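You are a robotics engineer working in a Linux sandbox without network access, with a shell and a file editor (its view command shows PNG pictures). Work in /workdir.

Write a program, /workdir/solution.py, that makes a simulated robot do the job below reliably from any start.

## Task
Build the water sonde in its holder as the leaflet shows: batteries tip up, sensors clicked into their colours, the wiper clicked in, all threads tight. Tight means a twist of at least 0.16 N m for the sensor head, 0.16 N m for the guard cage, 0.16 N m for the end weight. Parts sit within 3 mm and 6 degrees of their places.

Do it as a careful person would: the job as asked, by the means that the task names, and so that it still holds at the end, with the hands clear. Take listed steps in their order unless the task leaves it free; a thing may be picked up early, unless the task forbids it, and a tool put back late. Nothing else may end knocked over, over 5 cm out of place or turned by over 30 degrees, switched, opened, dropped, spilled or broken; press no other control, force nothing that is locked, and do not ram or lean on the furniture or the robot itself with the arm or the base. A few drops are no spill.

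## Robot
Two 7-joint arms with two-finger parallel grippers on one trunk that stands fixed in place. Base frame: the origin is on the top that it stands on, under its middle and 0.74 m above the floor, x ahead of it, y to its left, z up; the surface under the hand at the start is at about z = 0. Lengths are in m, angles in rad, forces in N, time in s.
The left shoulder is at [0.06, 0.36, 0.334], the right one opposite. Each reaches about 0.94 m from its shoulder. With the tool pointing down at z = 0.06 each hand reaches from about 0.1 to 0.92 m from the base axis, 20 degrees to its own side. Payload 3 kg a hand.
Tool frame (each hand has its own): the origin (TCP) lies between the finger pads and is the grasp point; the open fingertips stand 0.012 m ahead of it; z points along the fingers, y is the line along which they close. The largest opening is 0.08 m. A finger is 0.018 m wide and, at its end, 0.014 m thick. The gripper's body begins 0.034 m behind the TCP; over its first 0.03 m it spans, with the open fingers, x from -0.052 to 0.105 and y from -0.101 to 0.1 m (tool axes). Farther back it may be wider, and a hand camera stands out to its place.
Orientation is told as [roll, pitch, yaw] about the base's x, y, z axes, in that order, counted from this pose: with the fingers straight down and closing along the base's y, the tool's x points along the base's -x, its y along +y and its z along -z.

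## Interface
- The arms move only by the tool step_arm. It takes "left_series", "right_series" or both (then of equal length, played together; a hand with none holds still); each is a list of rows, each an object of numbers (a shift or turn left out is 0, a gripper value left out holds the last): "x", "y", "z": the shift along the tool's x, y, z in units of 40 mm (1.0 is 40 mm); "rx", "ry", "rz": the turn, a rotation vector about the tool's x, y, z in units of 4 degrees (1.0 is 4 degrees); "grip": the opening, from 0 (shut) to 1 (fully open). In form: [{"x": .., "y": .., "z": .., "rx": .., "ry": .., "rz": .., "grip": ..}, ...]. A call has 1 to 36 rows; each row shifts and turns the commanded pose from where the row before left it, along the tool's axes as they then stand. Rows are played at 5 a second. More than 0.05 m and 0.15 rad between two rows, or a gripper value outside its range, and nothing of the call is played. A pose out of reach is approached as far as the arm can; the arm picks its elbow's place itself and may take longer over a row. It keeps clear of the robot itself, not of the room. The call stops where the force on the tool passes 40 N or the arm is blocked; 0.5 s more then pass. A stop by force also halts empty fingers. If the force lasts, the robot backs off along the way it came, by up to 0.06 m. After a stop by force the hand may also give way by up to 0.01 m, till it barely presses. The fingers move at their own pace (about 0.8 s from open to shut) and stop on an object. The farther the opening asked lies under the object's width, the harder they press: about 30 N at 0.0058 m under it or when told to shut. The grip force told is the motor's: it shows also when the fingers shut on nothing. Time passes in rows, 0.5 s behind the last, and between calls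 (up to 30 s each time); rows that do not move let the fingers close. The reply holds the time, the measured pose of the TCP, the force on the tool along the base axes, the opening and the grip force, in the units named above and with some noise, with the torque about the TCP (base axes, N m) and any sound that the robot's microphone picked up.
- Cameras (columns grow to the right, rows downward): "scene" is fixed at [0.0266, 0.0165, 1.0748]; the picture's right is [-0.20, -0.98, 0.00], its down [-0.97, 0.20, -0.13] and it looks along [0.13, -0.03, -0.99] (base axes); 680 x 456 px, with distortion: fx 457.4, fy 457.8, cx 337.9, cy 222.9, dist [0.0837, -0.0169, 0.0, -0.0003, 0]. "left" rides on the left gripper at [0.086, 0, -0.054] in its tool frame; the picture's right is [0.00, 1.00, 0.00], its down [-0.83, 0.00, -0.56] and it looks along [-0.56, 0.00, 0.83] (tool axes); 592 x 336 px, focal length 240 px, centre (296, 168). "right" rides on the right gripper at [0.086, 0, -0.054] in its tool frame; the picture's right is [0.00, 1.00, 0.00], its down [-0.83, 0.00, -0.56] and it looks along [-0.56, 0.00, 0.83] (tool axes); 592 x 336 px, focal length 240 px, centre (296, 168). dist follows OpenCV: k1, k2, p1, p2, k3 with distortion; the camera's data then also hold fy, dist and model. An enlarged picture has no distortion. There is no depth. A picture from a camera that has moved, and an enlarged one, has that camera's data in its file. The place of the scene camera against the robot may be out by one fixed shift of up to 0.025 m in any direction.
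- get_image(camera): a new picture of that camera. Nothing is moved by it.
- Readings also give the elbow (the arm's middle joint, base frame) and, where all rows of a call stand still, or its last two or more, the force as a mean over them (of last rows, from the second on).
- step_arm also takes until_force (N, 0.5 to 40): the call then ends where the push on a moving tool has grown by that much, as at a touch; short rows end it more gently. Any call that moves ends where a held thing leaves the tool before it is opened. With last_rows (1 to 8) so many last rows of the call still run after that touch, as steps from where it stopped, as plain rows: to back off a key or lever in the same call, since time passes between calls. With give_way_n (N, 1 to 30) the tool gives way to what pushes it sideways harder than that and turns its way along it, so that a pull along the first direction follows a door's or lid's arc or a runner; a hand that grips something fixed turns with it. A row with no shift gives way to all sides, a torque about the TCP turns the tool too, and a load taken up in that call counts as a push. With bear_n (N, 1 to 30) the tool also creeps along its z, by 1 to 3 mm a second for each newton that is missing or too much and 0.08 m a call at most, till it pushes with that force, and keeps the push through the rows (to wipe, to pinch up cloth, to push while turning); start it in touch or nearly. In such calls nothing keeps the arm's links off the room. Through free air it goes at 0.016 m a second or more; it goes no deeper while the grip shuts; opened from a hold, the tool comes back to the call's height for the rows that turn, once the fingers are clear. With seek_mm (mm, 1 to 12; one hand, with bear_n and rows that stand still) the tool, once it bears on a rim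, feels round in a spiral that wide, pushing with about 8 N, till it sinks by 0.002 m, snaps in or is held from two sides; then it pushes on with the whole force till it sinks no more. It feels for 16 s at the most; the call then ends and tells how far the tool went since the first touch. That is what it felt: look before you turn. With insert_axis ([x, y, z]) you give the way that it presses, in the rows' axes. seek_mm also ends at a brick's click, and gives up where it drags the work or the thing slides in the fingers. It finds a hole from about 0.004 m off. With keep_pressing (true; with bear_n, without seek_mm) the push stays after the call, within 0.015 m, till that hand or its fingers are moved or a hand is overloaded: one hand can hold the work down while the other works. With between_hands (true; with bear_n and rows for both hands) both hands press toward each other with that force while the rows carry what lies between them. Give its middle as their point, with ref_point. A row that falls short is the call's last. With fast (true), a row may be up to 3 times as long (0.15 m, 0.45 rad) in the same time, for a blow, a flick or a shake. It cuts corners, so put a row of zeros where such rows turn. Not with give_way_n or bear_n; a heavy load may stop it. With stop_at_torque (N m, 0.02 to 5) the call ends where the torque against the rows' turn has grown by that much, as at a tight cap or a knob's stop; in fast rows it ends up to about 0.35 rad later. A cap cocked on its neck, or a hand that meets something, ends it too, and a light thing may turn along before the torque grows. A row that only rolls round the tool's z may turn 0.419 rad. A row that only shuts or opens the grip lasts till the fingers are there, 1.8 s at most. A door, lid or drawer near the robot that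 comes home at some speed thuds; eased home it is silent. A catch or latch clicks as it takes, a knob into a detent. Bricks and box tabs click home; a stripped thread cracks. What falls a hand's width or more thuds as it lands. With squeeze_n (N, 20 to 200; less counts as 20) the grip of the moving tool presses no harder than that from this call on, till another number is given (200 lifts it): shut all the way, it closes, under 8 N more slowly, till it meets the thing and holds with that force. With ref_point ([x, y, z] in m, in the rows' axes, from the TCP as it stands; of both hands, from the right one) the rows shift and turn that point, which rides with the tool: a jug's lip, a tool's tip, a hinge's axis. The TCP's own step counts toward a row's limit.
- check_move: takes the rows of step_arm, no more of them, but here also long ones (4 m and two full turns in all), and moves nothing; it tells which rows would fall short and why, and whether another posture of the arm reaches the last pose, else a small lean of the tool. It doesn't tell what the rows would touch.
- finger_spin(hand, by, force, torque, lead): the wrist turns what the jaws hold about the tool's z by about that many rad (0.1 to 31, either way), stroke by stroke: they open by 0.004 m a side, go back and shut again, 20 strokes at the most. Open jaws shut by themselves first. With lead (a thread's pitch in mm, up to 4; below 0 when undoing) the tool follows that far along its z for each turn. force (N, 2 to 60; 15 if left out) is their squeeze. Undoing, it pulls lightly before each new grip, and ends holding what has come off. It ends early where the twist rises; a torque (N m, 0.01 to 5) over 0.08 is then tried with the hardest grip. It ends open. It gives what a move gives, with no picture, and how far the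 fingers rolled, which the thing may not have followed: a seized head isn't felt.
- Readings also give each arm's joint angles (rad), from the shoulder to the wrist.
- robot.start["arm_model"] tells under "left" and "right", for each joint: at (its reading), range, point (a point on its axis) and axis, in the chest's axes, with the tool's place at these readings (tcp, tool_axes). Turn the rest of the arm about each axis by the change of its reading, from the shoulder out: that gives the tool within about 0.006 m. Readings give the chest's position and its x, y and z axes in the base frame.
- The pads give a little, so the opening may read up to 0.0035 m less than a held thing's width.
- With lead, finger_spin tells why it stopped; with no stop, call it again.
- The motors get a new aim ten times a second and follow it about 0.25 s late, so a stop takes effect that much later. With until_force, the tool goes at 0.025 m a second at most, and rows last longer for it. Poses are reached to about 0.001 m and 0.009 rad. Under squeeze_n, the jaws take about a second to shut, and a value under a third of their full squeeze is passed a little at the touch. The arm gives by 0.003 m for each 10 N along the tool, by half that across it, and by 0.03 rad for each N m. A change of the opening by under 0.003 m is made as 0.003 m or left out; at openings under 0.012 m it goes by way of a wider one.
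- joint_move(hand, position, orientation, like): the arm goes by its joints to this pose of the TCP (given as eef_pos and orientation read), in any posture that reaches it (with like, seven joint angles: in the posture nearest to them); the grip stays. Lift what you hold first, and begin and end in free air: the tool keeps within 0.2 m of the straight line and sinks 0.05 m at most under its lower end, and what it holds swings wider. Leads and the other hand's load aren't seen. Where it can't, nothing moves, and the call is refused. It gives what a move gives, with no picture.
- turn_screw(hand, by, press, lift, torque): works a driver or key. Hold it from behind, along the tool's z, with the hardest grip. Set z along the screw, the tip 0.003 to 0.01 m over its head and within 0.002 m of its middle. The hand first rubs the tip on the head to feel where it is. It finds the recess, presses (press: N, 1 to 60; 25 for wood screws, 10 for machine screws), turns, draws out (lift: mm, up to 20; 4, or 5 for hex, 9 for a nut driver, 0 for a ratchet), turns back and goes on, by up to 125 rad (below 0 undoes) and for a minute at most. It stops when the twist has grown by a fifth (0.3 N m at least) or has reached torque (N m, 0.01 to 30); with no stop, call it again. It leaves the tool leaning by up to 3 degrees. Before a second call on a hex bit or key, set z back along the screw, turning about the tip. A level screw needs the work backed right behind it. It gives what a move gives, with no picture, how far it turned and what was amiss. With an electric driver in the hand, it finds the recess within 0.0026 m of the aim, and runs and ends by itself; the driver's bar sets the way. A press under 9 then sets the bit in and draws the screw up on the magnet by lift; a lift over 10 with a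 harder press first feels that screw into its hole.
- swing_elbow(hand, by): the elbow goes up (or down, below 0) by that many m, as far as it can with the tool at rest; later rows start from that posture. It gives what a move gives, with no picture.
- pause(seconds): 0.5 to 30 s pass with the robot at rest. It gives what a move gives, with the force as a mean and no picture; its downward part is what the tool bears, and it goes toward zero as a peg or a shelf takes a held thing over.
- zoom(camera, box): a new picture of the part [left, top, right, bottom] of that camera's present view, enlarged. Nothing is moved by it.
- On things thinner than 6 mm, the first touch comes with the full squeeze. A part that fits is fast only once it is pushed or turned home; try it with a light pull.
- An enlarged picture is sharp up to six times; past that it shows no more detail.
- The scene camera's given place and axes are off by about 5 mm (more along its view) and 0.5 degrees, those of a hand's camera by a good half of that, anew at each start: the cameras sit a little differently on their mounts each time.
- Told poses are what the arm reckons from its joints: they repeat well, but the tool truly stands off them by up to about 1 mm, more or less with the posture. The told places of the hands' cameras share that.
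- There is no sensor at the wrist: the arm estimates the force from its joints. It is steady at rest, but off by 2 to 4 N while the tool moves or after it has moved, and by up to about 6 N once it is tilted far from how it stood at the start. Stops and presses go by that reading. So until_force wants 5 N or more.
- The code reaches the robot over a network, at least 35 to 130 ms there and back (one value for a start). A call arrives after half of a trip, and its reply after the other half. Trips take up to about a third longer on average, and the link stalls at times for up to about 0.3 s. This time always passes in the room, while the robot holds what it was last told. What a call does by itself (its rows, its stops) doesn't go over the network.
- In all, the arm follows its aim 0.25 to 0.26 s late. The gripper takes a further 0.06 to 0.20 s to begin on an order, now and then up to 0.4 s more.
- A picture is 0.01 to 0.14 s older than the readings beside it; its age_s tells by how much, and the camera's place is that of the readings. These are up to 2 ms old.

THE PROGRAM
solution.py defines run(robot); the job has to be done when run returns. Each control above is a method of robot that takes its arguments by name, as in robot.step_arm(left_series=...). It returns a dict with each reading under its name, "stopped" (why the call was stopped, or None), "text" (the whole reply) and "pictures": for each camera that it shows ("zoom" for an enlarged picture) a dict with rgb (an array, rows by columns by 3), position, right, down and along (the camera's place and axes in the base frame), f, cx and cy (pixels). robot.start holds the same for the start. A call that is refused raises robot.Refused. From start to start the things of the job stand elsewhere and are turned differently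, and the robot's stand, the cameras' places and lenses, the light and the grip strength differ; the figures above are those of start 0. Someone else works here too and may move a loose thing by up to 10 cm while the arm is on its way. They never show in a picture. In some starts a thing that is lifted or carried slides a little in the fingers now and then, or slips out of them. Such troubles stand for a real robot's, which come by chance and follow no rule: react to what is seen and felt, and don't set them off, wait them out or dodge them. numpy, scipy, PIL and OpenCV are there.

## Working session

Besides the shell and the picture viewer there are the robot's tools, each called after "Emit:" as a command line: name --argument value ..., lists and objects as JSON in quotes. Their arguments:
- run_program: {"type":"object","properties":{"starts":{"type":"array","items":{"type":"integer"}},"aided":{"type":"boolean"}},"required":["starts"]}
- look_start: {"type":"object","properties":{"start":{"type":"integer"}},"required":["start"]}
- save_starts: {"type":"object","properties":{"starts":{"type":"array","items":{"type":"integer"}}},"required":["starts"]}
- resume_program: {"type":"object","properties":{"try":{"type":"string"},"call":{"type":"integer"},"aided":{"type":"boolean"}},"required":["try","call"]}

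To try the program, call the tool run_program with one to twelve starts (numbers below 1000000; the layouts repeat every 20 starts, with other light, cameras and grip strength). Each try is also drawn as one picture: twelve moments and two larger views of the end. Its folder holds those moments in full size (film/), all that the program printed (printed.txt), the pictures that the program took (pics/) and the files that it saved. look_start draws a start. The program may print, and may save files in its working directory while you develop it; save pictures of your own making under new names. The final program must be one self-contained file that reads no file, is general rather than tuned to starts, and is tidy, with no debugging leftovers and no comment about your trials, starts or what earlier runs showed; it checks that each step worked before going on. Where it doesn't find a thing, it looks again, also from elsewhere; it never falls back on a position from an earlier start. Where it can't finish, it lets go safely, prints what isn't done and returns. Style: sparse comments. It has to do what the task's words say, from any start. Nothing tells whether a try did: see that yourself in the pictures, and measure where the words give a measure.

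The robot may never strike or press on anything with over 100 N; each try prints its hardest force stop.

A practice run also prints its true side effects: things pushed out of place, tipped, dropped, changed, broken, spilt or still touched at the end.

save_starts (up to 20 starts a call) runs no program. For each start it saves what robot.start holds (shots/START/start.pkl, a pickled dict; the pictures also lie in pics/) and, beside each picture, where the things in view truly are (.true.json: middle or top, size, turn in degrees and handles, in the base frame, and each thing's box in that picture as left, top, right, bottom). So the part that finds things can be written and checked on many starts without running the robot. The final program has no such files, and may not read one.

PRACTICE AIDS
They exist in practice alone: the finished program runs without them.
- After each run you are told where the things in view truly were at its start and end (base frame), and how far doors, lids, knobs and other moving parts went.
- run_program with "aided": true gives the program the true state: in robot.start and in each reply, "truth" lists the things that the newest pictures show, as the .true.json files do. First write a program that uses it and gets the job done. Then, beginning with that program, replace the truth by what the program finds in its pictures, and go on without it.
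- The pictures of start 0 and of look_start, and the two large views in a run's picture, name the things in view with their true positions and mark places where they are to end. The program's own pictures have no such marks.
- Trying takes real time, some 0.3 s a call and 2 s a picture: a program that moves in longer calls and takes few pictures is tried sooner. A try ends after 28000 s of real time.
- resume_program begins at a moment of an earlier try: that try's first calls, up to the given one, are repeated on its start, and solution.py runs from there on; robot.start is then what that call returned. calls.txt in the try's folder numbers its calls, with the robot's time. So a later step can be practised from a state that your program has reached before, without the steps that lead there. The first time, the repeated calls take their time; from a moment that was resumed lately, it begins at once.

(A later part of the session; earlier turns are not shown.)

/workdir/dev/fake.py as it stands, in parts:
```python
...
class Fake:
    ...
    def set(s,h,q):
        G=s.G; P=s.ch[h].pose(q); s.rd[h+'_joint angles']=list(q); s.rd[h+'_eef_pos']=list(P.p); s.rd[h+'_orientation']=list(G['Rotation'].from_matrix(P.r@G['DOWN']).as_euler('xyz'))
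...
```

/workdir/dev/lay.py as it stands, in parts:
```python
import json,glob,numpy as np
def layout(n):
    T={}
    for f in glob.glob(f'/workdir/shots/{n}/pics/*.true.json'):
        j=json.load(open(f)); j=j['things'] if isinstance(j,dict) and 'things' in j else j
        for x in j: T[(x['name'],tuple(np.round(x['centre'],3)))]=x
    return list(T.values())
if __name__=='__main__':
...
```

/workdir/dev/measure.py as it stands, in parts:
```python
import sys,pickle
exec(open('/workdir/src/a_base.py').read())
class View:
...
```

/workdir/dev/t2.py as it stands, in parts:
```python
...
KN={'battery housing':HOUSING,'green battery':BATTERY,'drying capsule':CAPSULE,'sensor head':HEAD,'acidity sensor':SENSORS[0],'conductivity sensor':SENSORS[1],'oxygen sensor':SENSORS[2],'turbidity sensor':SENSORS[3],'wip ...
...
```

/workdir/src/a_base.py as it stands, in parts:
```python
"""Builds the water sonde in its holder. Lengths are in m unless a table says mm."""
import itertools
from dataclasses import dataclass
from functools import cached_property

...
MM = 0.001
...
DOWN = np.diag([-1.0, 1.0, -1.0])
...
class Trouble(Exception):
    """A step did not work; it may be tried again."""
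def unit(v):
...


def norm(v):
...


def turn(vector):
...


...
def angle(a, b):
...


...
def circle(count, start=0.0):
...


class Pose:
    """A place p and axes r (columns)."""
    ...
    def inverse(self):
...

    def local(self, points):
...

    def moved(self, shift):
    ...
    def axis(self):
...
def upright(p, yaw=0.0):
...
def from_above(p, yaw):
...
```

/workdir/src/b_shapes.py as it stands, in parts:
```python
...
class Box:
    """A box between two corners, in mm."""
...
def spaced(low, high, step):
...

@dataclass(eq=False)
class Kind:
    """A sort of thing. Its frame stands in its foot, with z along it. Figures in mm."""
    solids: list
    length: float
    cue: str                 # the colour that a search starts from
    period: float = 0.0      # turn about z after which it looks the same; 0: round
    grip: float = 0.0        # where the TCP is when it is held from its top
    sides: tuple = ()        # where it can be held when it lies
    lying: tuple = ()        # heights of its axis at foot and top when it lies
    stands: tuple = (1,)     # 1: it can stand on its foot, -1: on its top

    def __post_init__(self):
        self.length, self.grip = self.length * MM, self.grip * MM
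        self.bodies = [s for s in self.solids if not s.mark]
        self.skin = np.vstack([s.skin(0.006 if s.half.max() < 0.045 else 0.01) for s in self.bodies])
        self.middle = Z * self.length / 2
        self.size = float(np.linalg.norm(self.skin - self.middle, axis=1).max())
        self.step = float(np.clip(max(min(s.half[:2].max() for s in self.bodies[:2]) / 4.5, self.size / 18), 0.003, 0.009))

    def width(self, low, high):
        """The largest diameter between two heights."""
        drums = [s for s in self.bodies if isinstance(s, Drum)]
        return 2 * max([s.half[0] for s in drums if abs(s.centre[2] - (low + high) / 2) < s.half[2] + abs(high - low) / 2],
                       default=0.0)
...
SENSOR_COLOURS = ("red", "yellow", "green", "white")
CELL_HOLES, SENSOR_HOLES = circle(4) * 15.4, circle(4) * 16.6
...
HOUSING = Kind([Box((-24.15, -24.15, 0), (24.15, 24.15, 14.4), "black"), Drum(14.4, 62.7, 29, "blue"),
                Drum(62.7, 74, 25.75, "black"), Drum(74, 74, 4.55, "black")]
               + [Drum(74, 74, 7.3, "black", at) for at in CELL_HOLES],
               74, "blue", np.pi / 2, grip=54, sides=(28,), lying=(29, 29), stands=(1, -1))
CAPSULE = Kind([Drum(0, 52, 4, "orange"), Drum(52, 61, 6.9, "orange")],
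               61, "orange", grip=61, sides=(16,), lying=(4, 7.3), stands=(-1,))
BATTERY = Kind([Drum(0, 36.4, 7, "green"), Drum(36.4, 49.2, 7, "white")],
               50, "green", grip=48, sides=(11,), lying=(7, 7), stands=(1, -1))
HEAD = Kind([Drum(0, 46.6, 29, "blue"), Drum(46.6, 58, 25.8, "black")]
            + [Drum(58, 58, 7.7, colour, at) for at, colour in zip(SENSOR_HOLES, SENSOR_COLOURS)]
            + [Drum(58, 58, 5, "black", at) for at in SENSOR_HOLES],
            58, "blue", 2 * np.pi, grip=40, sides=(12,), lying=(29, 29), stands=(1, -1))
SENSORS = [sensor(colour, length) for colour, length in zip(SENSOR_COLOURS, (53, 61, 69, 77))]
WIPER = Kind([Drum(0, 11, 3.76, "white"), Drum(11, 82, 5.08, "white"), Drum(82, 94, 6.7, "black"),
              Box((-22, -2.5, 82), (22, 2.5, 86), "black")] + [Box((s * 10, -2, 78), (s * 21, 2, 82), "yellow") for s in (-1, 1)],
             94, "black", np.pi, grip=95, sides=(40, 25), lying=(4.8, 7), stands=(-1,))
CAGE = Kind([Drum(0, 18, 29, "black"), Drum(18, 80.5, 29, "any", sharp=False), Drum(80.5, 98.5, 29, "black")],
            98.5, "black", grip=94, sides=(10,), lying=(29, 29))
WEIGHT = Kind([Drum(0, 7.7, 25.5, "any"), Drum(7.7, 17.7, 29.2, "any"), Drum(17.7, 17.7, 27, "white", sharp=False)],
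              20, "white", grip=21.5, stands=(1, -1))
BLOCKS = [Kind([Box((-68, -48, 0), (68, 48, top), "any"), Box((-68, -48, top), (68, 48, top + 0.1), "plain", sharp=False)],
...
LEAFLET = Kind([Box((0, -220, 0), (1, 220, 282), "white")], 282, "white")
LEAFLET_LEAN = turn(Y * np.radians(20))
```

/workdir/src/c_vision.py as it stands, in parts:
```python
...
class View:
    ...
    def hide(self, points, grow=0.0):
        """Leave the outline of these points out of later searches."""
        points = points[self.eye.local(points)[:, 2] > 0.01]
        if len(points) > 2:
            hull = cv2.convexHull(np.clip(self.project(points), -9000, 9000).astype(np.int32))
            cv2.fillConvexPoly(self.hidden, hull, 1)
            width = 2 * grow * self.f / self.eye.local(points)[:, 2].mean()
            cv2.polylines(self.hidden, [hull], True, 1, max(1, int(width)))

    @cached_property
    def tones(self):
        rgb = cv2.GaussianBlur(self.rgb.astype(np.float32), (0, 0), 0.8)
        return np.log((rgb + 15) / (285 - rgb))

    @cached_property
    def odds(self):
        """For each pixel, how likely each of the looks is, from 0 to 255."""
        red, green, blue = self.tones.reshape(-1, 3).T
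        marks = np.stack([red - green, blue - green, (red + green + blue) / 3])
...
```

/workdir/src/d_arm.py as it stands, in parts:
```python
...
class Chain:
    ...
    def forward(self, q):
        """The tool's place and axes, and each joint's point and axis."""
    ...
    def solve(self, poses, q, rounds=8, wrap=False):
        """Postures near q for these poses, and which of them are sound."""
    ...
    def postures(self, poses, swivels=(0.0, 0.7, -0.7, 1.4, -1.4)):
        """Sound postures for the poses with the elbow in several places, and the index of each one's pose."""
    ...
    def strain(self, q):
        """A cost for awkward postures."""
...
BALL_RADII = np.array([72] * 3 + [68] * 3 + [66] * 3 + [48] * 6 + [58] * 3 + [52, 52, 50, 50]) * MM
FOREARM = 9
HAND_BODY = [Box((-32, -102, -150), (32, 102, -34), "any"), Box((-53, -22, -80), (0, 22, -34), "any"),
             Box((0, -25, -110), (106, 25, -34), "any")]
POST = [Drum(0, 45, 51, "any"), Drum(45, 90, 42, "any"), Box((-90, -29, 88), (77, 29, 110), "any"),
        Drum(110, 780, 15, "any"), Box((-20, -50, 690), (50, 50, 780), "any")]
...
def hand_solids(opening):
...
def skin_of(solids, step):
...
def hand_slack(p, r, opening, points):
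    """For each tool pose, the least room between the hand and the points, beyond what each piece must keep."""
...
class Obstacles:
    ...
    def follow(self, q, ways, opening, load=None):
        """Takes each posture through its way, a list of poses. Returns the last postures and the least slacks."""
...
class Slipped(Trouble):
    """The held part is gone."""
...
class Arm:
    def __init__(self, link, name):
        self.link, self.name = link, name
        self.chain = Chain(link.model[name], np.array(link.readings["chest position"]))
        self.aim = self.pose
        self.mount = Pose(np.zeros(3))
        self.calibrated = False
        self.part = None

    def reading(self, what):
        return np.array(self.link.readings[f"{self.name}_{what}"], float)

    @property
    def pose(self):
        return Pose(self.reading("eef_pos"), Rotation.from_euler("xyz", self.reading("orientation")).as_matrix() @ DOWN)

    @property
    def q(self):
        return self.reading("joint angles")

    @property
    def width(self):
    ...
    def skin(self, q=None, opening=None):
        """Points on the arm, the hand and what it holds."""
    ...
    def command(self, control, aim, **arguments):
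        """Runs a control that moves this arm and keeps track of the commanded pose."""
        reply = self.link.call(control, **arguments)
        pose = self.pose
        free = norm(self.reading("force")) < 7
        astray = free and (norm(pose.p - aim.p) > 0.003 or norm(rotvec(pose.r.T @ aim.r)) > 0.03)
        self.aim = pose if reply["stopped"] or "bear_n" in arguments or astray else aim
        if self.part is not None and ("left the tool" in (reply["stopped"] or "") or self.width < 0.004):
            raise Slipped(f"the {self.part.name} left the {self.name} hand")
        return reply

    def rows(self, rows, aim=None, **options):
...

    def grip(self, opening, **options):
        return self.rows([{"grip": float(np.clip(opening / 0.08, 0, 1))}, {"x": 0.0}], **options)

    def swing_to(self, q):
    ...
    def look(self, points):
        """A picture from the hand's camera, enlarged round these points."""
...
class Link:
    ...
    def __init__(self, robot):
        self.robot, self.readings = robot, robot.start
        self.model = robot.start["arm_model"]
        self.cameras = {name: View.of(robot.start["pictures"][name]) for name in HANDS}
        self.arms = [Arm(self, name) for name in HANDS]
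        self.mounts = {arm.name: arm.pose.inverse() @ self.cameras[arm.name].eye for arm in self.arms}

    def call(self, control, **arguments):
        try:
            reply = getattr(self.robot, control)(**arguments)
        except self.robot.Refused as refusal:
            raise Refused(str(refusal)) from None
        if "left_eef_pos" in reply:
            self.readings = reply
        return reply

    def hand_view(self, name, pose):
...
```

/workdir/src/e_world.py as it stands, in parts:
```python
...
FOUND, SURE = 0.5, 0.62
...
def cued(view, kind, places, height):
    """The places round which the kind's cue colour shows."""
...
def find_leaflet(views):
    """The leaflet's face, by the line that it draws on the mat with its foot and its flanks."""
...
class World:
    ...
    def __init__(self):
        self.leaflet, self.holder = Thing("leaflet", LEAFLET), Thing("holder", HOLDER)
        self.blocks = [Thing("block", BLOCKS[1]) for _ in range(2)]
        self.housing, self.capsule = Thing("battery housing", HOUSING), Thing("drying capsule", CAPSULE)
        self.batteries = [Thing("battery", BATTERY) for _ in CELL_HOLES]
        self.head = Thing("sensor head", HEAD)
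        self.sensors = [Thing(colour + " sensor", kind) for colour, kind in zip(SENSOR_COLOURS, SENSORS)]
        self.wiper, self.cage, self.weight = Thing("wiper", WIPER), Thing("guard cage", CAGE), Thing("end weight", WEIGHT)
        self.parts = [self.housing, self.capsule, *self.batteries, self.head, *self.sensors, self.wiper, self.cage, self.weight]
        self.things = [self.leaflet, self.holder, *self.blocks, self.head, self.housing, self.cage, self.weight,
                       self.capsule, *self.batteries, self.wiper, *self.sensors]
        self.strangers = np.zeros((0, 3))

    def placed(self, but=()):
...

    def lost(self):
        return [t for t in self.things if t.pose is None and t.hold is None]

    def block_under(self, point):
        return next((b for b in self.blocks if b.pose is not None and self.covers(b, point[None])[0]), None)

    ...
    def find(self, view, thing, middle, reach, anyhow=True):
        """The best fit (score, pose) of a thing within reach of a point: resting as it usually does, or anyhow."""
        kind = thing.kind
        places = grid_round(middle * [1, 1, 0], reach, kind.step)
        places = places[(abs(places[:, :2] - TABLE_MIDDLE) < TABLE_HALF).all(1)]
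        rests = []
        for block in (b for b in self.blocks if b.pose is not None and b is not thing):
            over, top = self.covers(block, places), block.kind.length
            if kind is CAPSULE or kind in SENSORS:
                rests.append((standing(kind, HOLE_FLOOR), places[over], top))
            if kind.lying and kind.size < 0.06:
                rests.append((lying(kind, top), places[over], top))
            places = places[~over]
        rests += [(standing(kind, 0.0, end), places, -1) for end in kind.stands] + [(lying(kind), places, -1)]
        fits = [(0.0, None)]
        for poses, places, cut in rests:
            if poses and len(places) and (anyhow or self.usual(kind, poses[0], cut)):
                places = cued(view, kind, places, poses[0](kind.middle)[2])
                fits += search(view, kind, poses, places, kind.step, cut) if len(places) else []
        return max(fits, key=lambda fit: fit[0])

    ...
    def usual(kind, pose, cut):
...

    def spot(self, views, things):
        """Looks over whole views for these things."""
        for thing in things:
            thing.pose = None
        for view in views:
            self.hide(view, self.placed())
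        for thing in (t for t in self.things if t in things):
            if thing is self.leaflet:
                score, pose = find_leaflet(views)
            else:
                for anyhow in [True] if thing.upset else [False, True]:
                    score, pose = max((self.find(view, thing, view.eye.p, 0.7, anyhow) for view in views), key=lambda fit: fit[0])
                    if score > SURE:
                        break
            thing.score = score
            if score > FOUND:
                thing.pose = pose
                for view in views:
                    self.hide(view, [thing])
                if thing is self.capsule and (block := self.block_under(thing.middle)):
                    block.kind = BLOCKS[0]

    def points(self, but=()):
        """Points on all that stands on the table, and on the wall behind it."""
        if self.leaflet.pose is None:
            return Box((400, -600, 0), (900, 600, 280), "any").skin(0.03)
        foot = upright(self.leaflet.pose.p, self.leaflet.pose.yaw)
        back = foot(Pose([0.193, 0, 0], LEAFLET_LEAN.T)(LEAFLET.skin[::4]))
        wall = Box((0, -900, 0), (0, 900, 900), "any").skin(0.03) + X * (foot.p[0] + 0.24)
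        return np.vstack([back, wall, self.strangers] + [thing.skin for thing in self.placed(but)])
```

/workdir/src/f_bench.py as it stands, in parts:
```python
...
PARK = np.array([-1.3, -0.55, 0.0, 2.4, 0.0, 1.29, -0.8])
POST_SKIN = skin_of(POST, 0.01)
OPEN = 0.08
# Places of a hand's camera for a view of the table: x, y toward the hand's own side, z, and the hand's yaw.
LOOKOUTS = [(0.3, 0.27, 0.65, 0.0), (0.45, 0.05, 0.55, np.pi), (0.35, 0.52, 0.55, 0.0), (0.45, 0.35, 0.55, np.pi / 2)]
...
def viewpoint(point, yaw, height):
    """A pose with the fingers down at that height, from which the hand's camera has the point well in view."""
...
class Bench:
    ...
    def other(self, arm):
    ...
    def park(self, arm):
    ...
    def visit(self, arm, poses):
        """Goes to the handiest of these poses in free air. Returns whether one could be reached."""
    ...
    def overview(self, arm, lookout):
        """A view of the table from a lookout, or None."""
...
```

View /workdir/v/m.png

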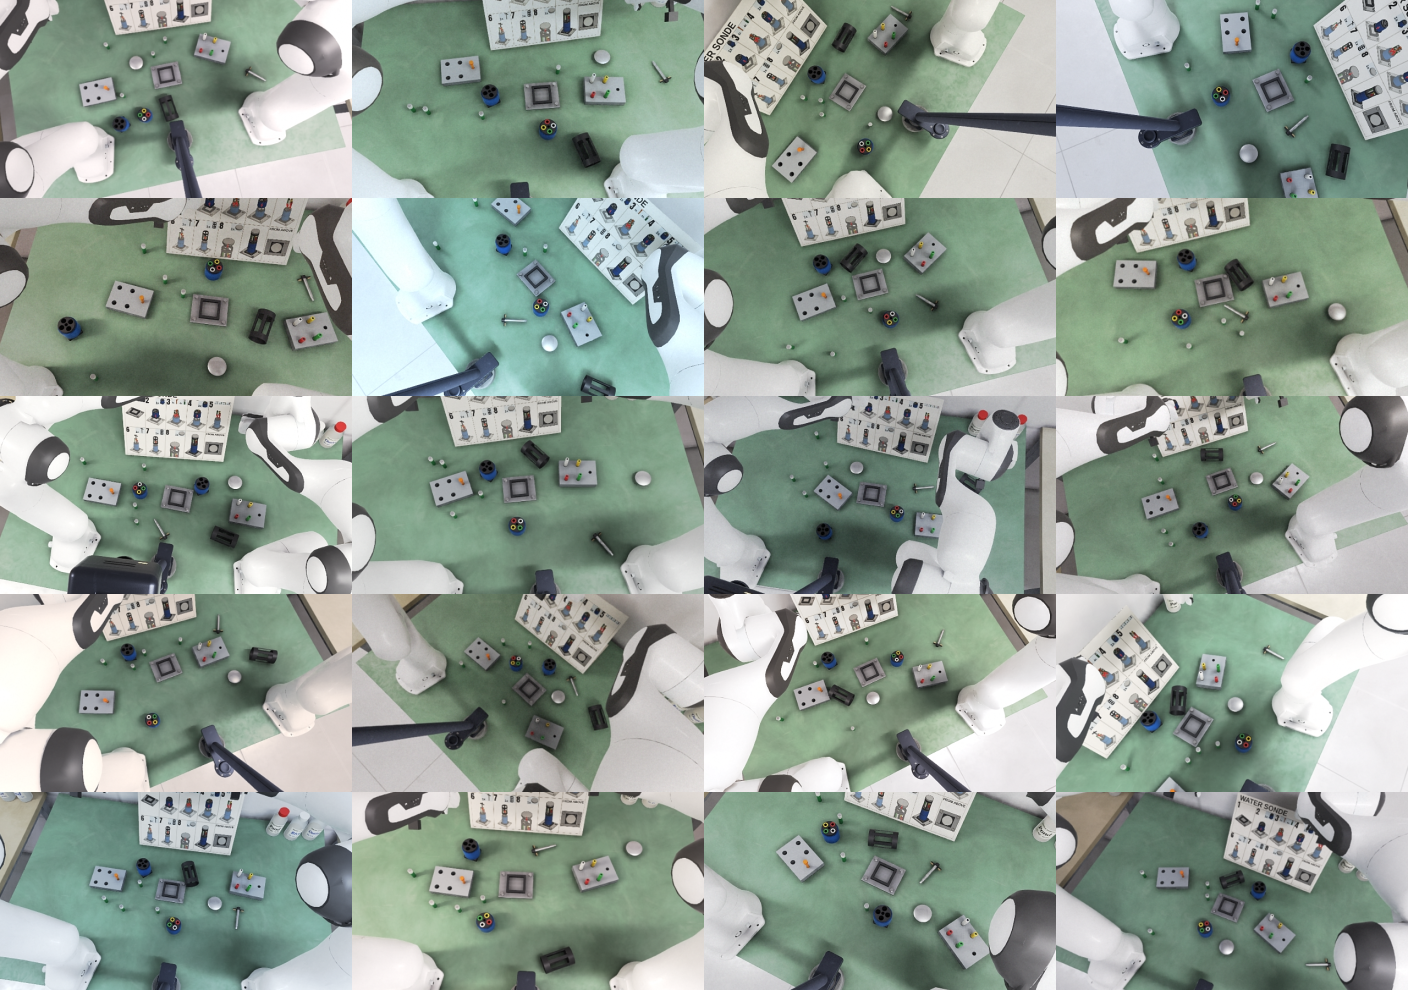

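```bash
cd /workdir && python3 - <<'E'
import re
def sub(f,a,b):
    s=open(f).read(); assert a in s,(f,a); open(f,'w').write(s.replace(a,b,1))
sub('src/a_base.py','import itertools\nfrom dataclasses import dataclass\n','import copy\nimport itertools\nfrom dataclasses import dataclass, replace\n')
sub('src/b_shapes.py','''20, "white", grip=21.5, stands=(1, -1))''','''20, "white", grip=21.5, sides=(-5,), stands=(1, -1))''')
sub('src/c_vision.py','''    @cached_property
    def tones(self):''','''    def without(self, outlines):
        """A twin of the view in which these are hidden as well."""
        twin = copy.copy(self)
        twin.odds, twin.tones, twin.hidden = self.odds, self.tones, self.hidden.copy()
        for points in outlines:
            twin.hide(points, 0.002)
        return twin

    @cached_property
    def tones(self):''')
sub('src/d_arm.py','''        self.calibrated = False
        self.part = None
''','''        self.part = self.way = None
''')
sub('src/d_arm.py','''        if self.part is not None and ("left the tool" in (reply["stopped"] or "") or self.width < 0.004):
            raise Slipped(f"the {self.part.name} left the {self.name} hand")
        return reply
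''','''        for arm in self.link.arms:
            if arm.part is not None and ("left the tool" in (reply["stopped"] or "") or arm.width < 0.004):
                part = arm.disown()
                part.lose(upset=True)
                raise Slipped(f"the {part.name} left the {arm.name} hand")
        return reply

    def disown(self):
        part, self.part = self.part, None
        part.pose, part.hold = self.pose @ part.hold, None
        return part
''')
sub('src/d_arm.py','''    def grip(self, opening, **options):
        return self.rows([{"grip": float(np.clip(opening / 0.08, 0, 1))}, {"x": 0.0}], **options)
''','''    def roll(self, by, **options):
        count = int(np.ceil(abs(by) / 0.3))
        return self.rows([{"rz": float(np.degrees(by / count) / 4)}] * count, self.aim @ upright(0 * Z, by), **options)

    def close(self, squeeze=200):
        self.rows([{"grip": 0.0}] + [{"x": 0.0}] * 2, squeeze_n=squeeze)

    def open(self, opening):
        for _ in range(3):
            if abs(self.width - opening) < 0.0025:
                return
            self.rows([{"grip": float(np.clip(opening / OPEN, 0, 1))}, {"x": 0.0}], squeeze_n=200)
        raise Trouble(f"the {self.name} fingers are stuck")
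''')
sub('src/d_arm.py','''FOREARM = 9
''','''FOREARM, OPEN = 9, 0.08
''')
sub('src/d_arm.py','''        self.robot, self.readings = robot, robot.start
''','''        self.robot, self.readings, self.sounds = robot, robot.start, ""
''')
sub('src/d_arm.py','''            self.readings = reply
''','''            self.readings = reply
            self.sounds += str(reply.get("heard") or "")
''')
sub('src/f_bench.py','OPEN = 0.08\n','')
s=open('src/e_world.py').read()
a=s.index('@dataclass(eq=False)\nclass Thing'); b=s.index('    @property\n    def middle')
s=s[:a]+'''@dataclass(eq=False)
class Thing:
    name: str
    kind: Kind
    carrier: "Thing" = None  # what it is built onto
    seats: tuple = ()        # its possible places in the carrier's frame, in mm
    joint: str = "push"      # or "click" or "thread"
    pose: Pose = None        # None while it is not found
    hold: Pose = None        # its pose in the tool's frame while a hand has it
    seat: Pose = None        # the seat that it was put in
    lost_at: np.ndarray = None
    upset: bool = False      # it may have fallen over
    built: bool = False

    def lose(self, upset=False):
        self.lost_at, self.upset = self.middle, self.upset or upset
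        self.pose = self.seat = None

    @property
    def offsets(self):
        """How far from its axis the TCP may hold it, so that the fingers miss its neighbours in the sonde."""
        return (0.003, -0.003) if norm(self.seats[0][:2]) > 0 else (0.0,)

'''+s[b:]
a=s.index('        self.housing, self.capsule = '); b=s.index('        self.parts = ')
s=s[:a]+'''        self.housing = Thing("battery housing", HOUSING, self.holder, [8 * Z])
        self.capsule = Thing("drying capsule", CAPSULE, self.housing, [40 * Z])
        self.batteries = [Thing("battery", BATTERY, self.housing, CELL_HOLES + 40 * Z) for _ in CELL_HOLES]
        self.head = Thing("sensor head", HEAD, self.housing, [62.4 * Z], "thread")
        self.sensors = [Thing(colour + " sensor", kind, self.head, [hole + 46.9 * Z], "click")
                        for colour, kind, hole in zip(SENSOR_COLOURS, SENSORS, SENSOR_HOLES)]
        self.wiper = Thing("wiper", WIPER, self.head, [46.9 * Z], "click")
        self.cage = Thing("guard cage", CAGE, self.head, [46.6 * Z], "thread")
        self.weight = Thing("end weight", WEIGHT, self.cage, [90.8 * Z], "thread")
'''+s[b:]
s=s.replace('''        self.strangers = np.zeros((0, 3))
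''','')
a=s.index('    def lost(self):'); b=s.index('    def block_under')
s=s[:a]+'''    def sonde(self):
        return [self.holder] + [part for part in self.parts if part.seat is not None]

    def free_seats(self, part):
        taken = [other.seat.p for other in self.sonde() if other.carrier is part.carrier and other is not part]
        return [seat * MM for seat in part.seats if all(norm(seat * MM - p) > MM for p in taken)]

    def shift(self, thing, pose):
        """Corrects a thing's pose, and those of all that is built onto it."""
        change, thing.pose = pose @ thing.pose.inverse(), pose
        for part in self.sonde():
            if part.carrier is thing:
                self.shift(part, change @ part.pose)

'''+s[b:]
s=s.replace('''        fits = [(0.0, None)]
        for poses, places, cut in rests:
            if poses and len(places) and (anyhow or self.usual(kind, poses[0], cut)):
                places = cued(view, kind, places, poses[0](kind.middle)[2])
                fits += search(view, kind, poses, places, kind.step, cut) if len(places) else []
''','''        alike = reach > 0.05 and kind in (WIPER, CAGE, WEIGHT)
        bare = view.without([b.skin for b in self.blocks if b.pose is not None]) if alike else view
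        fits = [(0.0, None)]
        for poses, places, cut in rests:
            if poses and len(places) and (anyhow or self.usual(kind, poses[0], cut)):
                seen = bare if cut < 0 else view
                places = cued(seen, kind, places, poses[0](kind.middle)[2])
                fits += search(seen, kind, poses, places, kind.step, cut) if len(places) else []
''')
a=s.index('    def spot(self'); b=s.index('            if score > FOUND:\n                thing.pose = pose')
s=s[:a]+'''    def best(self, views, thing, middle=None, reach=0.7):
        """The best fit (score, pose) in any of the views."""
        if thing is self.leaflet:
            return find_leaflet(views)
        for anyhow in [True] if thing.upset else [False, True]:
            score, pose = max((self.find(view, thing, view.eye.p if middle is None else middle, reach, anyhow) for view in views),
                              key=lambda fit: fit[0])
            if score > SURE:
                break
        return score, pose

    def spot(self, views, things):
        """Looks over whole views for these things."""
        for thing in things:
            thing.pose = None
        for view in views:
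            self.hide(view, self.placed())
        for thing in (t for t in self.things if t in things):
            score, pose = self.best(views, thing)
'''+s[b:]
a=s.index('    def points(self')
s=s[:a]+'''    def points(self, but=()):
        """Points on all that stands on the table, on the shelf room behind the leaflet and on the wall."""
        if self.leaflet.pose is None:
            return Box((400, -600, 0), (900, 600, 280), "any").skin(0.03)
        foot = upright(self.leaflet.pose.p, self.leaflet.pose.yaw)
        back = foot(Pose([0.193, 0, 0], LEAFLET_LEAN.T)(LEAFLET.skin[::4]))
        behind = skin_of([Box((130, -700, 0), (240, 700, 140), "any"), Box((240, -900, 0), (240, 900, 900), "any")], 0.03)
        return np.vstack([back, behind + X * foot.p[0]] + [thing.skin for thing in self.placed(but)])
'''
open('src/e_world.py','w').write(s)

s=open('src/f_bench.py').read()
s+='''
    def survey(self, things, rounds=1):
        """Looks over the table for these things, from at least so many lookouts and from more while one is missing."""
        views = []
        for number, lookout in enumerate(LOOKOUTS, 1):
            for arm in self.arms:
                with suppress(Trouble):
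                    if self.world.leaflet.pose is not None:
                        self.park(self.other(arm))
                    views += filter(None, [self.overview(arm, lookout)])
            if views and number >= min(rounds, len(LOOKOUTS)):
                self.world.spot(views, things)
                things = [thing for thing in things if thing.pose is None]
                if not things:
                    return

    def search(self, part, rounds):
        """Finds a part that is not where it was: first near that place, then anywhere."""
        world = self.world
        for yaw in (0, np.pi / 2, -np.pi / 2)[:2 * (part.lost_at is not None)]:
            arm = self.arms[int(part.lost_at[1] < 0)]
            self.park(self.other(arm))
            middle = part.lost_at * [1, 1, 0]
            if self.visit(arm, [viewpoint(middle, yaw + aside, 0.33) for aside in (0, 0.5, -0.5, np.pi)]):
                view = arm.look(middle + circle(8) * 0.15)
                view.hide(POST[0].skin(1.0))
                world.hide(view, world.placed())
                score, pose = world.best([view], part, middle, 0.14)
                if score > SURE:
                    part.pose = pose
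                    return
        self.survey(world.blocks + [other for other in world.parts if other.seat is None], rounds)
        if part.pose is None:
            raise Trouble(f"the {part.name} is nowhere to be seen")
'''
open('src/f_bench.py','w').write(s)
sub('src/a_base.py','import itertools\n','import itertools\nfrom contextlib import suppress\n')
E
cat > src/g_plan.py <<'E'


# ---------------------------------------------------------------- planning grasps

RISE = 0.095
YAWS = np.arange(24) * np.pi / 12
ORIGIN = Pose(np.zeros(3))
# Leans of the tool about its x and y in degrees, from the plainest grasps to the last resorts.
LEANS = [[(0, 0)], [(0, 15), (0, -15)], [(0, 30), (0, -30), (20, 0), (-20, 0)],
         [(0, 42), (0, -42), (35, 0), (-35, 0)] + list(itertools.product((20, -20), (25, -25)))]


@dataclass
class Way:
    """A straight move of a tool from free air to where it works."""
    start: Pose
    end: Pose
    opening: float
    cost: float = 0.0
    hold: Pose = None
    seat: Pose = None
    arm: Arm = None
    q: np.ndarray = None     # the posture at the start

    @property
    def poses(self):
        return [self.start.moved((self.end.p - self.start.p) * t) for t in np.linspace(0, 1, 5)]


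def passable(arm, obstacles, ways, load=None):
    """The ways that the arm can take, with their postures, the best first."""
    if ways:
        ends = (np.array([getattr(way.end, name) for way in ways]) for name in "pr")
        ways = list(itertools.compress(ways, hand_slack(*ends, ways[0].opening, obstacles.points) > 0))
    if not ways:
        return []
    q, index = arm.chain.postures([way.start for way in ways])
    last, slack = obstacles.follow(q, [ways[k].poses for k in index], ways[0].opening, load)
    costs = np.maximum(arm.chain.strain(q), arm.chain.strain(last)) + 0.03 * abs(q - arm.q).max(1)
    costs += 60 * np.maximum(0.012 - slack, 0)
    found = [replace(ways[k], arm=arm, q=q[i], cost=ways[k].cost + costs[i]) for i, k in enumerate(index) if slack[i] > 0]
    return sorted(found, key=lambda way: way.cost)


def held_width(kind, hold):
    """The part's width between the pads."""
    at = hold.local(np.zeros(3))[2]
    return kind.width(at - 0.011 * abs(hold.axis[2]) * np.sign(-hold.axis[2]), at + 0.002)


def by_top(hold):
    return hold.axis[2] < -0.7 and abs(hold.axis[1]) < 0.1


def grasps(kind, pose, offset=0.0, lean=(0, 0), gap=0.02):
    """Ways down to a part that rests at this pose: to its upper end if it stands, else to its side."""
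    stands = abs(pose.axis[2]) > 0.7
    if stands:
        at = kind.grip if pose.axis[2] > 0 else min(kind.sides[0] * MM, 0.02)
        spots = [(pose, at, pose.yaw + yaw, 0.0) for yaw in (YAWS[::12] if kind is WIPER else YAWS)] * (lean[0] == 0)
    else:
        ends = [pose] + [pose @ Pose(Z * kind.length, DOWN)] * (kind is CAGE)
        spots = [(end, side * MM, np.arctan2(end.axis[1], end.axis[0]) + about, 0.1 * about + 0.05 * k)
                 for end in ends for k, side in enumerate(kind.sides) for about in (0, np.pi)]
    floor, ways = max(pose(kind.skin)[:, 2].min(), 0.0), []
    for end, at, yaw, cost in spots:
        tool = from_above(end(Z * at), yaw) @ Pose(X * offset, turn(np.radians([*lean, 0])))
        width = held_width(kind, tool.inverse() @ end)
        opening = min(width + gap, OPEN)
        low = tool(skin_of(hand_solids(opening)[:2], 1.0))[:, 2].min()
        back = max((floor + 0.0012 - low) / -tool.axis[2], 0.012 * np.radians(abs(lean[1])) * (width > 0.03),
                   0 if stands else width / 2 - 0.021)
        if back < (0.012 if stands else 0.0095):
            tool = tool.moved(-back * tool.axis)
            hold = tool.inverse() @ end
            if not kind.period:
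                across = unit(np.cross(Y, hold.axis))
                hold.r = np.array([across, np.cross(hold.axis, across), hold.axis]).T
            ways.append(Way(tool.moved(Z * RISE), tool, opening, cost + 0.015 * norm(lean) + 25 * (0.02 - gap), hold))
    return ways


def takings(kind, hold, offset=0.0):
    """Ways for a second hand to the top of a part that the first has by this hold, in the part's frame."""
    ways = [replace(way, start=way.end.moved(0.055 * Z)) for way in grasps(kind, ORIGIN, offset, gap=0.026)]
    giver = hold.local(skin_of(hand_solids(held_width(kind, hold) + 0.012), 0.008))
    ends = (np.array([getattr(way.end, name) for way in ways]) for name in "pr")
    return list(itertools.compress(ways, hand_slack(*ends, ways[0].opening, giver) > 0.002))


class Planner(Bench):
    def plan_pick(self, part):
        """The best way to pick the part up such that it can go in, if need be by way of the other hand."""
        rooms = [(arm, self.obstacles(arm, PARK)) for arm in self.arms]
        plans = []
        for leans, gap in itertools.product(LEANS, (0.02, 0.009)):
            for (arm, obstacles), lean in itertools.product(rooms, leans):
                for offset in part.offsets if part.pose.axis[2] > 0.7 else (0.0,):
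                    for way in passable(arm, obstacles, grasps(part.kind, part.pose, offset, lean, gap))[:6]:
                        entry = self.plan_entry(arm, part, way.hold)
                        if entry or takings(part.kind, way.hold):
                            plans.append((way.cost + (entry.cost if entry else 2.0 if by_top(way.hold) else 0.5), way, offset, lean, gap))
                            break
            if plans and min(plan[1].cost for plan in plans) < 0.6:
                break
        if not plans:
            raise Trouble(f"no hand can get at the {part.name}")
        return min(plans, key=lambda plan: plan[0])[1:]

    def plan_entry(self, arm, part, hold):
        """The best way to put a part that is held like this into a seat, or None."""
        if not by_top(hold):
            return None
        kind, carrier, ways = part.kind, part.carrier.pose, []
        top = max(thing.skin[:, 2].max() for thing in self.world.sonde() if thing is not part)
        yaws = np.arange(0, 6, kind.period) if kind in (HOUSING, WIPER) else YAWS
        for point, yaw in itertools.product(self.world.free_seats(part), yaws):
            seat = upright(point, yaw)
            end = carrier @ seat @ hold.inverse()
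            camera_outside = end.r[:, 0] @ carrier.r @ unit(point * [1, 1, 0])
            ways.append(Way(end.moved(Z * max(top + 0.018 - carrier(point)[2], 0.045)), end, held_width(kind, hold) + 0.007,
                            -0.2 * camera_outside, seat=seat))
        return next(iter(passable(arm, self.obstacles(arm, PARK, [part]), ways)), None)

    def plan_touch(self, arm, part):
        """A way for the fingertips onto the top of a seated part."""
        kind, carrier = part.kind, part.carrier.pose
        home = carrier @ part.seat
        spot = home(Z * (kind.length + 0.012)) + 0.004 * carrier.r @ unit(part.seat.p * [1, 1, 0])
        rise, opening = part.pose.p[2] - home.p[2] + 0.014, 0.04 * (kind.width(0, kind.length) > 0.04)
        ways = [Way(from_above(spot + Z * rise, yaw), from_above(spot, yaw), opening) for yaw in carrier.yaw + YAWS]
        for way in passable(arm, self.obstacles(arm, PARK, [part] + [part.carrier] * (kind is WEIGHT)), ways)[:1]:
            return way
        raise Trouble(f"the {arm.name} hand cannot get at the seated {part.name}")

    def plan_strokes(self, part):
        """A way onto a part that rests on its thread, and the angle through which the wrist is free to roll there."""
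        point, plans = (part.carrier.pose @ part.seat)(Z * (part.kind.grip + 0.0015)), []
        opening = part.kind.width(0, part.kind.length) + 0.014
        for arm in self.arms:
            chain, obstacles = arm.chain, self.obstacles(arm, PARK)
            rolls = spaced(chain.low[6] + 0.2, chain.high[6] - 0.2, 0.12)
            for q in chain.postures([from_above(point, 0.0)])[0]:
                rolls = rolls[::int(np.sign((rolls[1] - rolls[0]) * chain.forward(q)[3][0, 6] @ -Z))]
                turned = np.column_stack([np.tile(q[:6], (len(rolls), 1)), rolls])
                free = obstacles.slack(turned, opening) > 0
                run = max((list(run) for ok, run in itertools.groupby(range(len(rolls)), free.__getitem__) if ok), key=len, default=[])
                if len(run) > 4:
                    end = chain.pose(turned[run[0]])
                    start = end.moved(Z * 0.05)
                    above, sound = chain.solve([start], turned[run[0]])
                    sweep = abs(rolls[run[-1]] - rolls[run[0]])
                    if sound[0] and obstacles.slack(above, opening)[0] > 0:
                        cost = chain.strain(turned[len(rolls) // 2]) + 0.1 * abs(above[0, :6] - arm.q[:6]).max() + 3 / sweep
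                        plans.append((Way(start, end, opening, cost, arm=arm, q=above[0]), sweep))
        if not plans:
            raise Trouble(f"no hand has room to turn the {part.name}")
        return min(plans, key=lambda plan: plan[0].cost)

    def plan_handover(self, giver, part):
        """The giver's posture for a handover in free air, and the taker's way."""
        taker, kind = self.other(giver), part.kind
        options = [ways for offset in part.offsets if (ways := takings(kind, part.hold, offset))]
        options = [(entry.cost, ways) for ways in options if (entry := self.plan_entry(taker, part, ways[0].hold))]
        if not options:
            raise Trouble(f"the {taker.name} hand cannot take over the {part.name}")
        ways, side = min(options, key=lambda option: option[0])[1], np.sign(taker.chain.shoulder[1])
        axes = [turn(Z * bearing) @ turn(X * -side * tilt) for tilt in (0.5, 0.9, 1.3) for bearing in (0, 0.6, -0.6)]
        poses = [Pose(np.array(middle) - r @ kind.middle, r @ turn(Z * roll)) for r in axes for roll in YAWS[::3]
                 for middle in itertools.product((0.28, 0.4), (-0.22, 0.0, 0.22), (0.18, 0.26, 0.36))]
        poses = [pose for pose in poses if (pose.r @ part.hold.r.T)[:, 2] @ (side * Y - Z) > 0.5]
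        q, index = giver.chain.postures([pose @ part.hold.inverse() for pose in poses])
        costs = giver.chain.strain(q) + np.array([2 * poses[k].p[2] + 0.3 * angle(poses[k].axis, Z) for k in index])
        room, plans, tried = self.obstacles(giver, PARK), [], set()
        for i in np.argsort(costs):
            pose, tool = poses[index[i]], giver.chain.pose(q[i])
            if index[i] in tried or room.slack(q[i][None], giver.width + 0.012, giver.load, 0.09)[0] < 0.015:
                continue
            tried.add(index[i])
            placed = [replace(way, start=pose @ way.start, end=pose @ way.end) for way in ways[::1 + len(ways) // 12]]
            for way in passable(taker, self.obstacles(taker, q[i]), placed)[:1]:
                there = taker.chain.solve([way.end], way.q)[0][0]
                out = Way(tool, tool.moved(-0.06 * tool.axis), giver.width + 0.012)
                if self.obstacles(giver, there).follow(q[i][None], [out.poses], out.opening)[1][0] > 0:
                    plans.append((costs[i] + way.cost, q[i], way))
            if len(plans) > 5 or len(tried) > 60:
                break
        if not plans:
            raise Trouble(f"the hands find no room to pass the {part.name}")
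        return min(plans, key=lambda plan: plan[0])[1:]

    def plan_rest(self, arm):
        """A way to lay what the arm holds on a free part of the table."""
        solid = np.vstack([arm.load, skin_of(hand_solids(arm.width), 1.0)])
        ways = []
        for x, y, yaw in itertools.product((0.25, 0.35, 0.45), np.arange(0.05, 0.6, 0.08) * np.sign(arm.chain.shoulder[1]), YAWS[::6]):
            end = from_above([x, y, solid[:, 2].max() + 0.001], yaw)
            ways.append(Way(end.moved(Z * RISE), end, min(arm.width + 0.012, OPEN)))
        for way in passable(arm, self.obstacles(arm, PARK), ways, arm.load)[:1]:
            return way
        raise Trouble("there is no free place on the table")
E
cat > dev/p1.py <<'E'
# planner test on true layouts
exec(open('dev/t2.py').read().split("if __name__")[0]); sys.path.insert(0,'dev')
from lay import layout
from fake import Fake
def true_pose(x,kind):
    c=np.array(x['centre'])
    if abs(x['tilt'])<45: return upright(c*[1,1,0]+Z*x['foot_top_z'][0],np.radians(x['yaw']))
    r=turn(Z*np.radians(x['yaw']))@turn(X*np.radians(x['tilt'])); return Pose(c-r@kind.middle,r)
if __name__=='__main__':
  for n in range(20): 
    T=layout(n); print(n,sorted({x['name'] for x in T}-set(KN)),[(x['name'][:5],x['yaw'],x['tilt']) for x in T if x['name'] in('wiper','guard cage')])
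  print(open('shots/0/pics/000_scene.true.json').read()[-900:])
E
python3 dev/p1.py | cut -c1-200 | tail -45
```

```text
0 [] [('wiper', 138.0, 88), ('guard', 8.0, 90)]
1 ['sample bottle', 'sensor block'] [('wiper', -71.0, 88), ('guard', -164.0, 90)]
2 ['sample bottle'] [('wiper', -89.0, 88), ('guard', 94.0, 90)]
3 ['sample bottle'] [('wiper', -73.0, 88), ('guard', -127.0, 90)]
4 [] [('wiper', 111.0, 88), ('guard', -106.0, 90)]
5 ['sample bottle'] [('wiper', -132.0, 88), ('guard', 117.0, 90)]
6 ['sample bottle'] [('wiper', -47.0, 88), ('guard', -53.0, 90)]
7 [] [('wiper', 136.0, 88), ('guard', 22.0, 90)]
8 ['sensor block'] [('wiper', -48.0, 88), ('guard', 79.0, 90)]
9 ['sensor block'] [('wiper', 123.0, 88), ('guard', -141.0, 90)]
10 ['sensor block'] [('wiper', -165.0, 88), ('guard', 60.0, 90)]
11 [] [('wiper', -173.0, 88), ('guard', 70.0, 90)]
12 ['sensor block'] [('wiper', -116.0, 88), ('guard', -122.0, 90)]
13 ['sample bottle'] [('wiper', 151.0, 88), ('guard', -125.0, 90)]
14 ['sample bottle'] [('wiper', -139.0, 88), ('guard', 127.0, 90)]
15 ['sensor block'] [('wiper', 88.0, 88), ('guard', 121.0, 90)]
16 [] [('wiper', 88.0, 88), ('guard', -160.0, 90)]
17 [] [('wiper', -161.0, 88), ('guard', 111.0, 90)]
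18 ['sample bottle'] [('wiper', 74.0, 88), ('guard', -71.0, 90)]
19 ['sample bottle'] [('wiper', 23.0, 88), ('guard', -47.0, 90)]
foot_top_z": [0.005, 0.082], "box": [388, 100, 396, 114]}, {"name": "wiper", "centre": [0.2, -0.373, 0.006], "size": [0.044, 0.014, 0.094], "yaw": 138.0, "tilt": 88, "foot_top_z": [-0.002, 0.014], "bo
```

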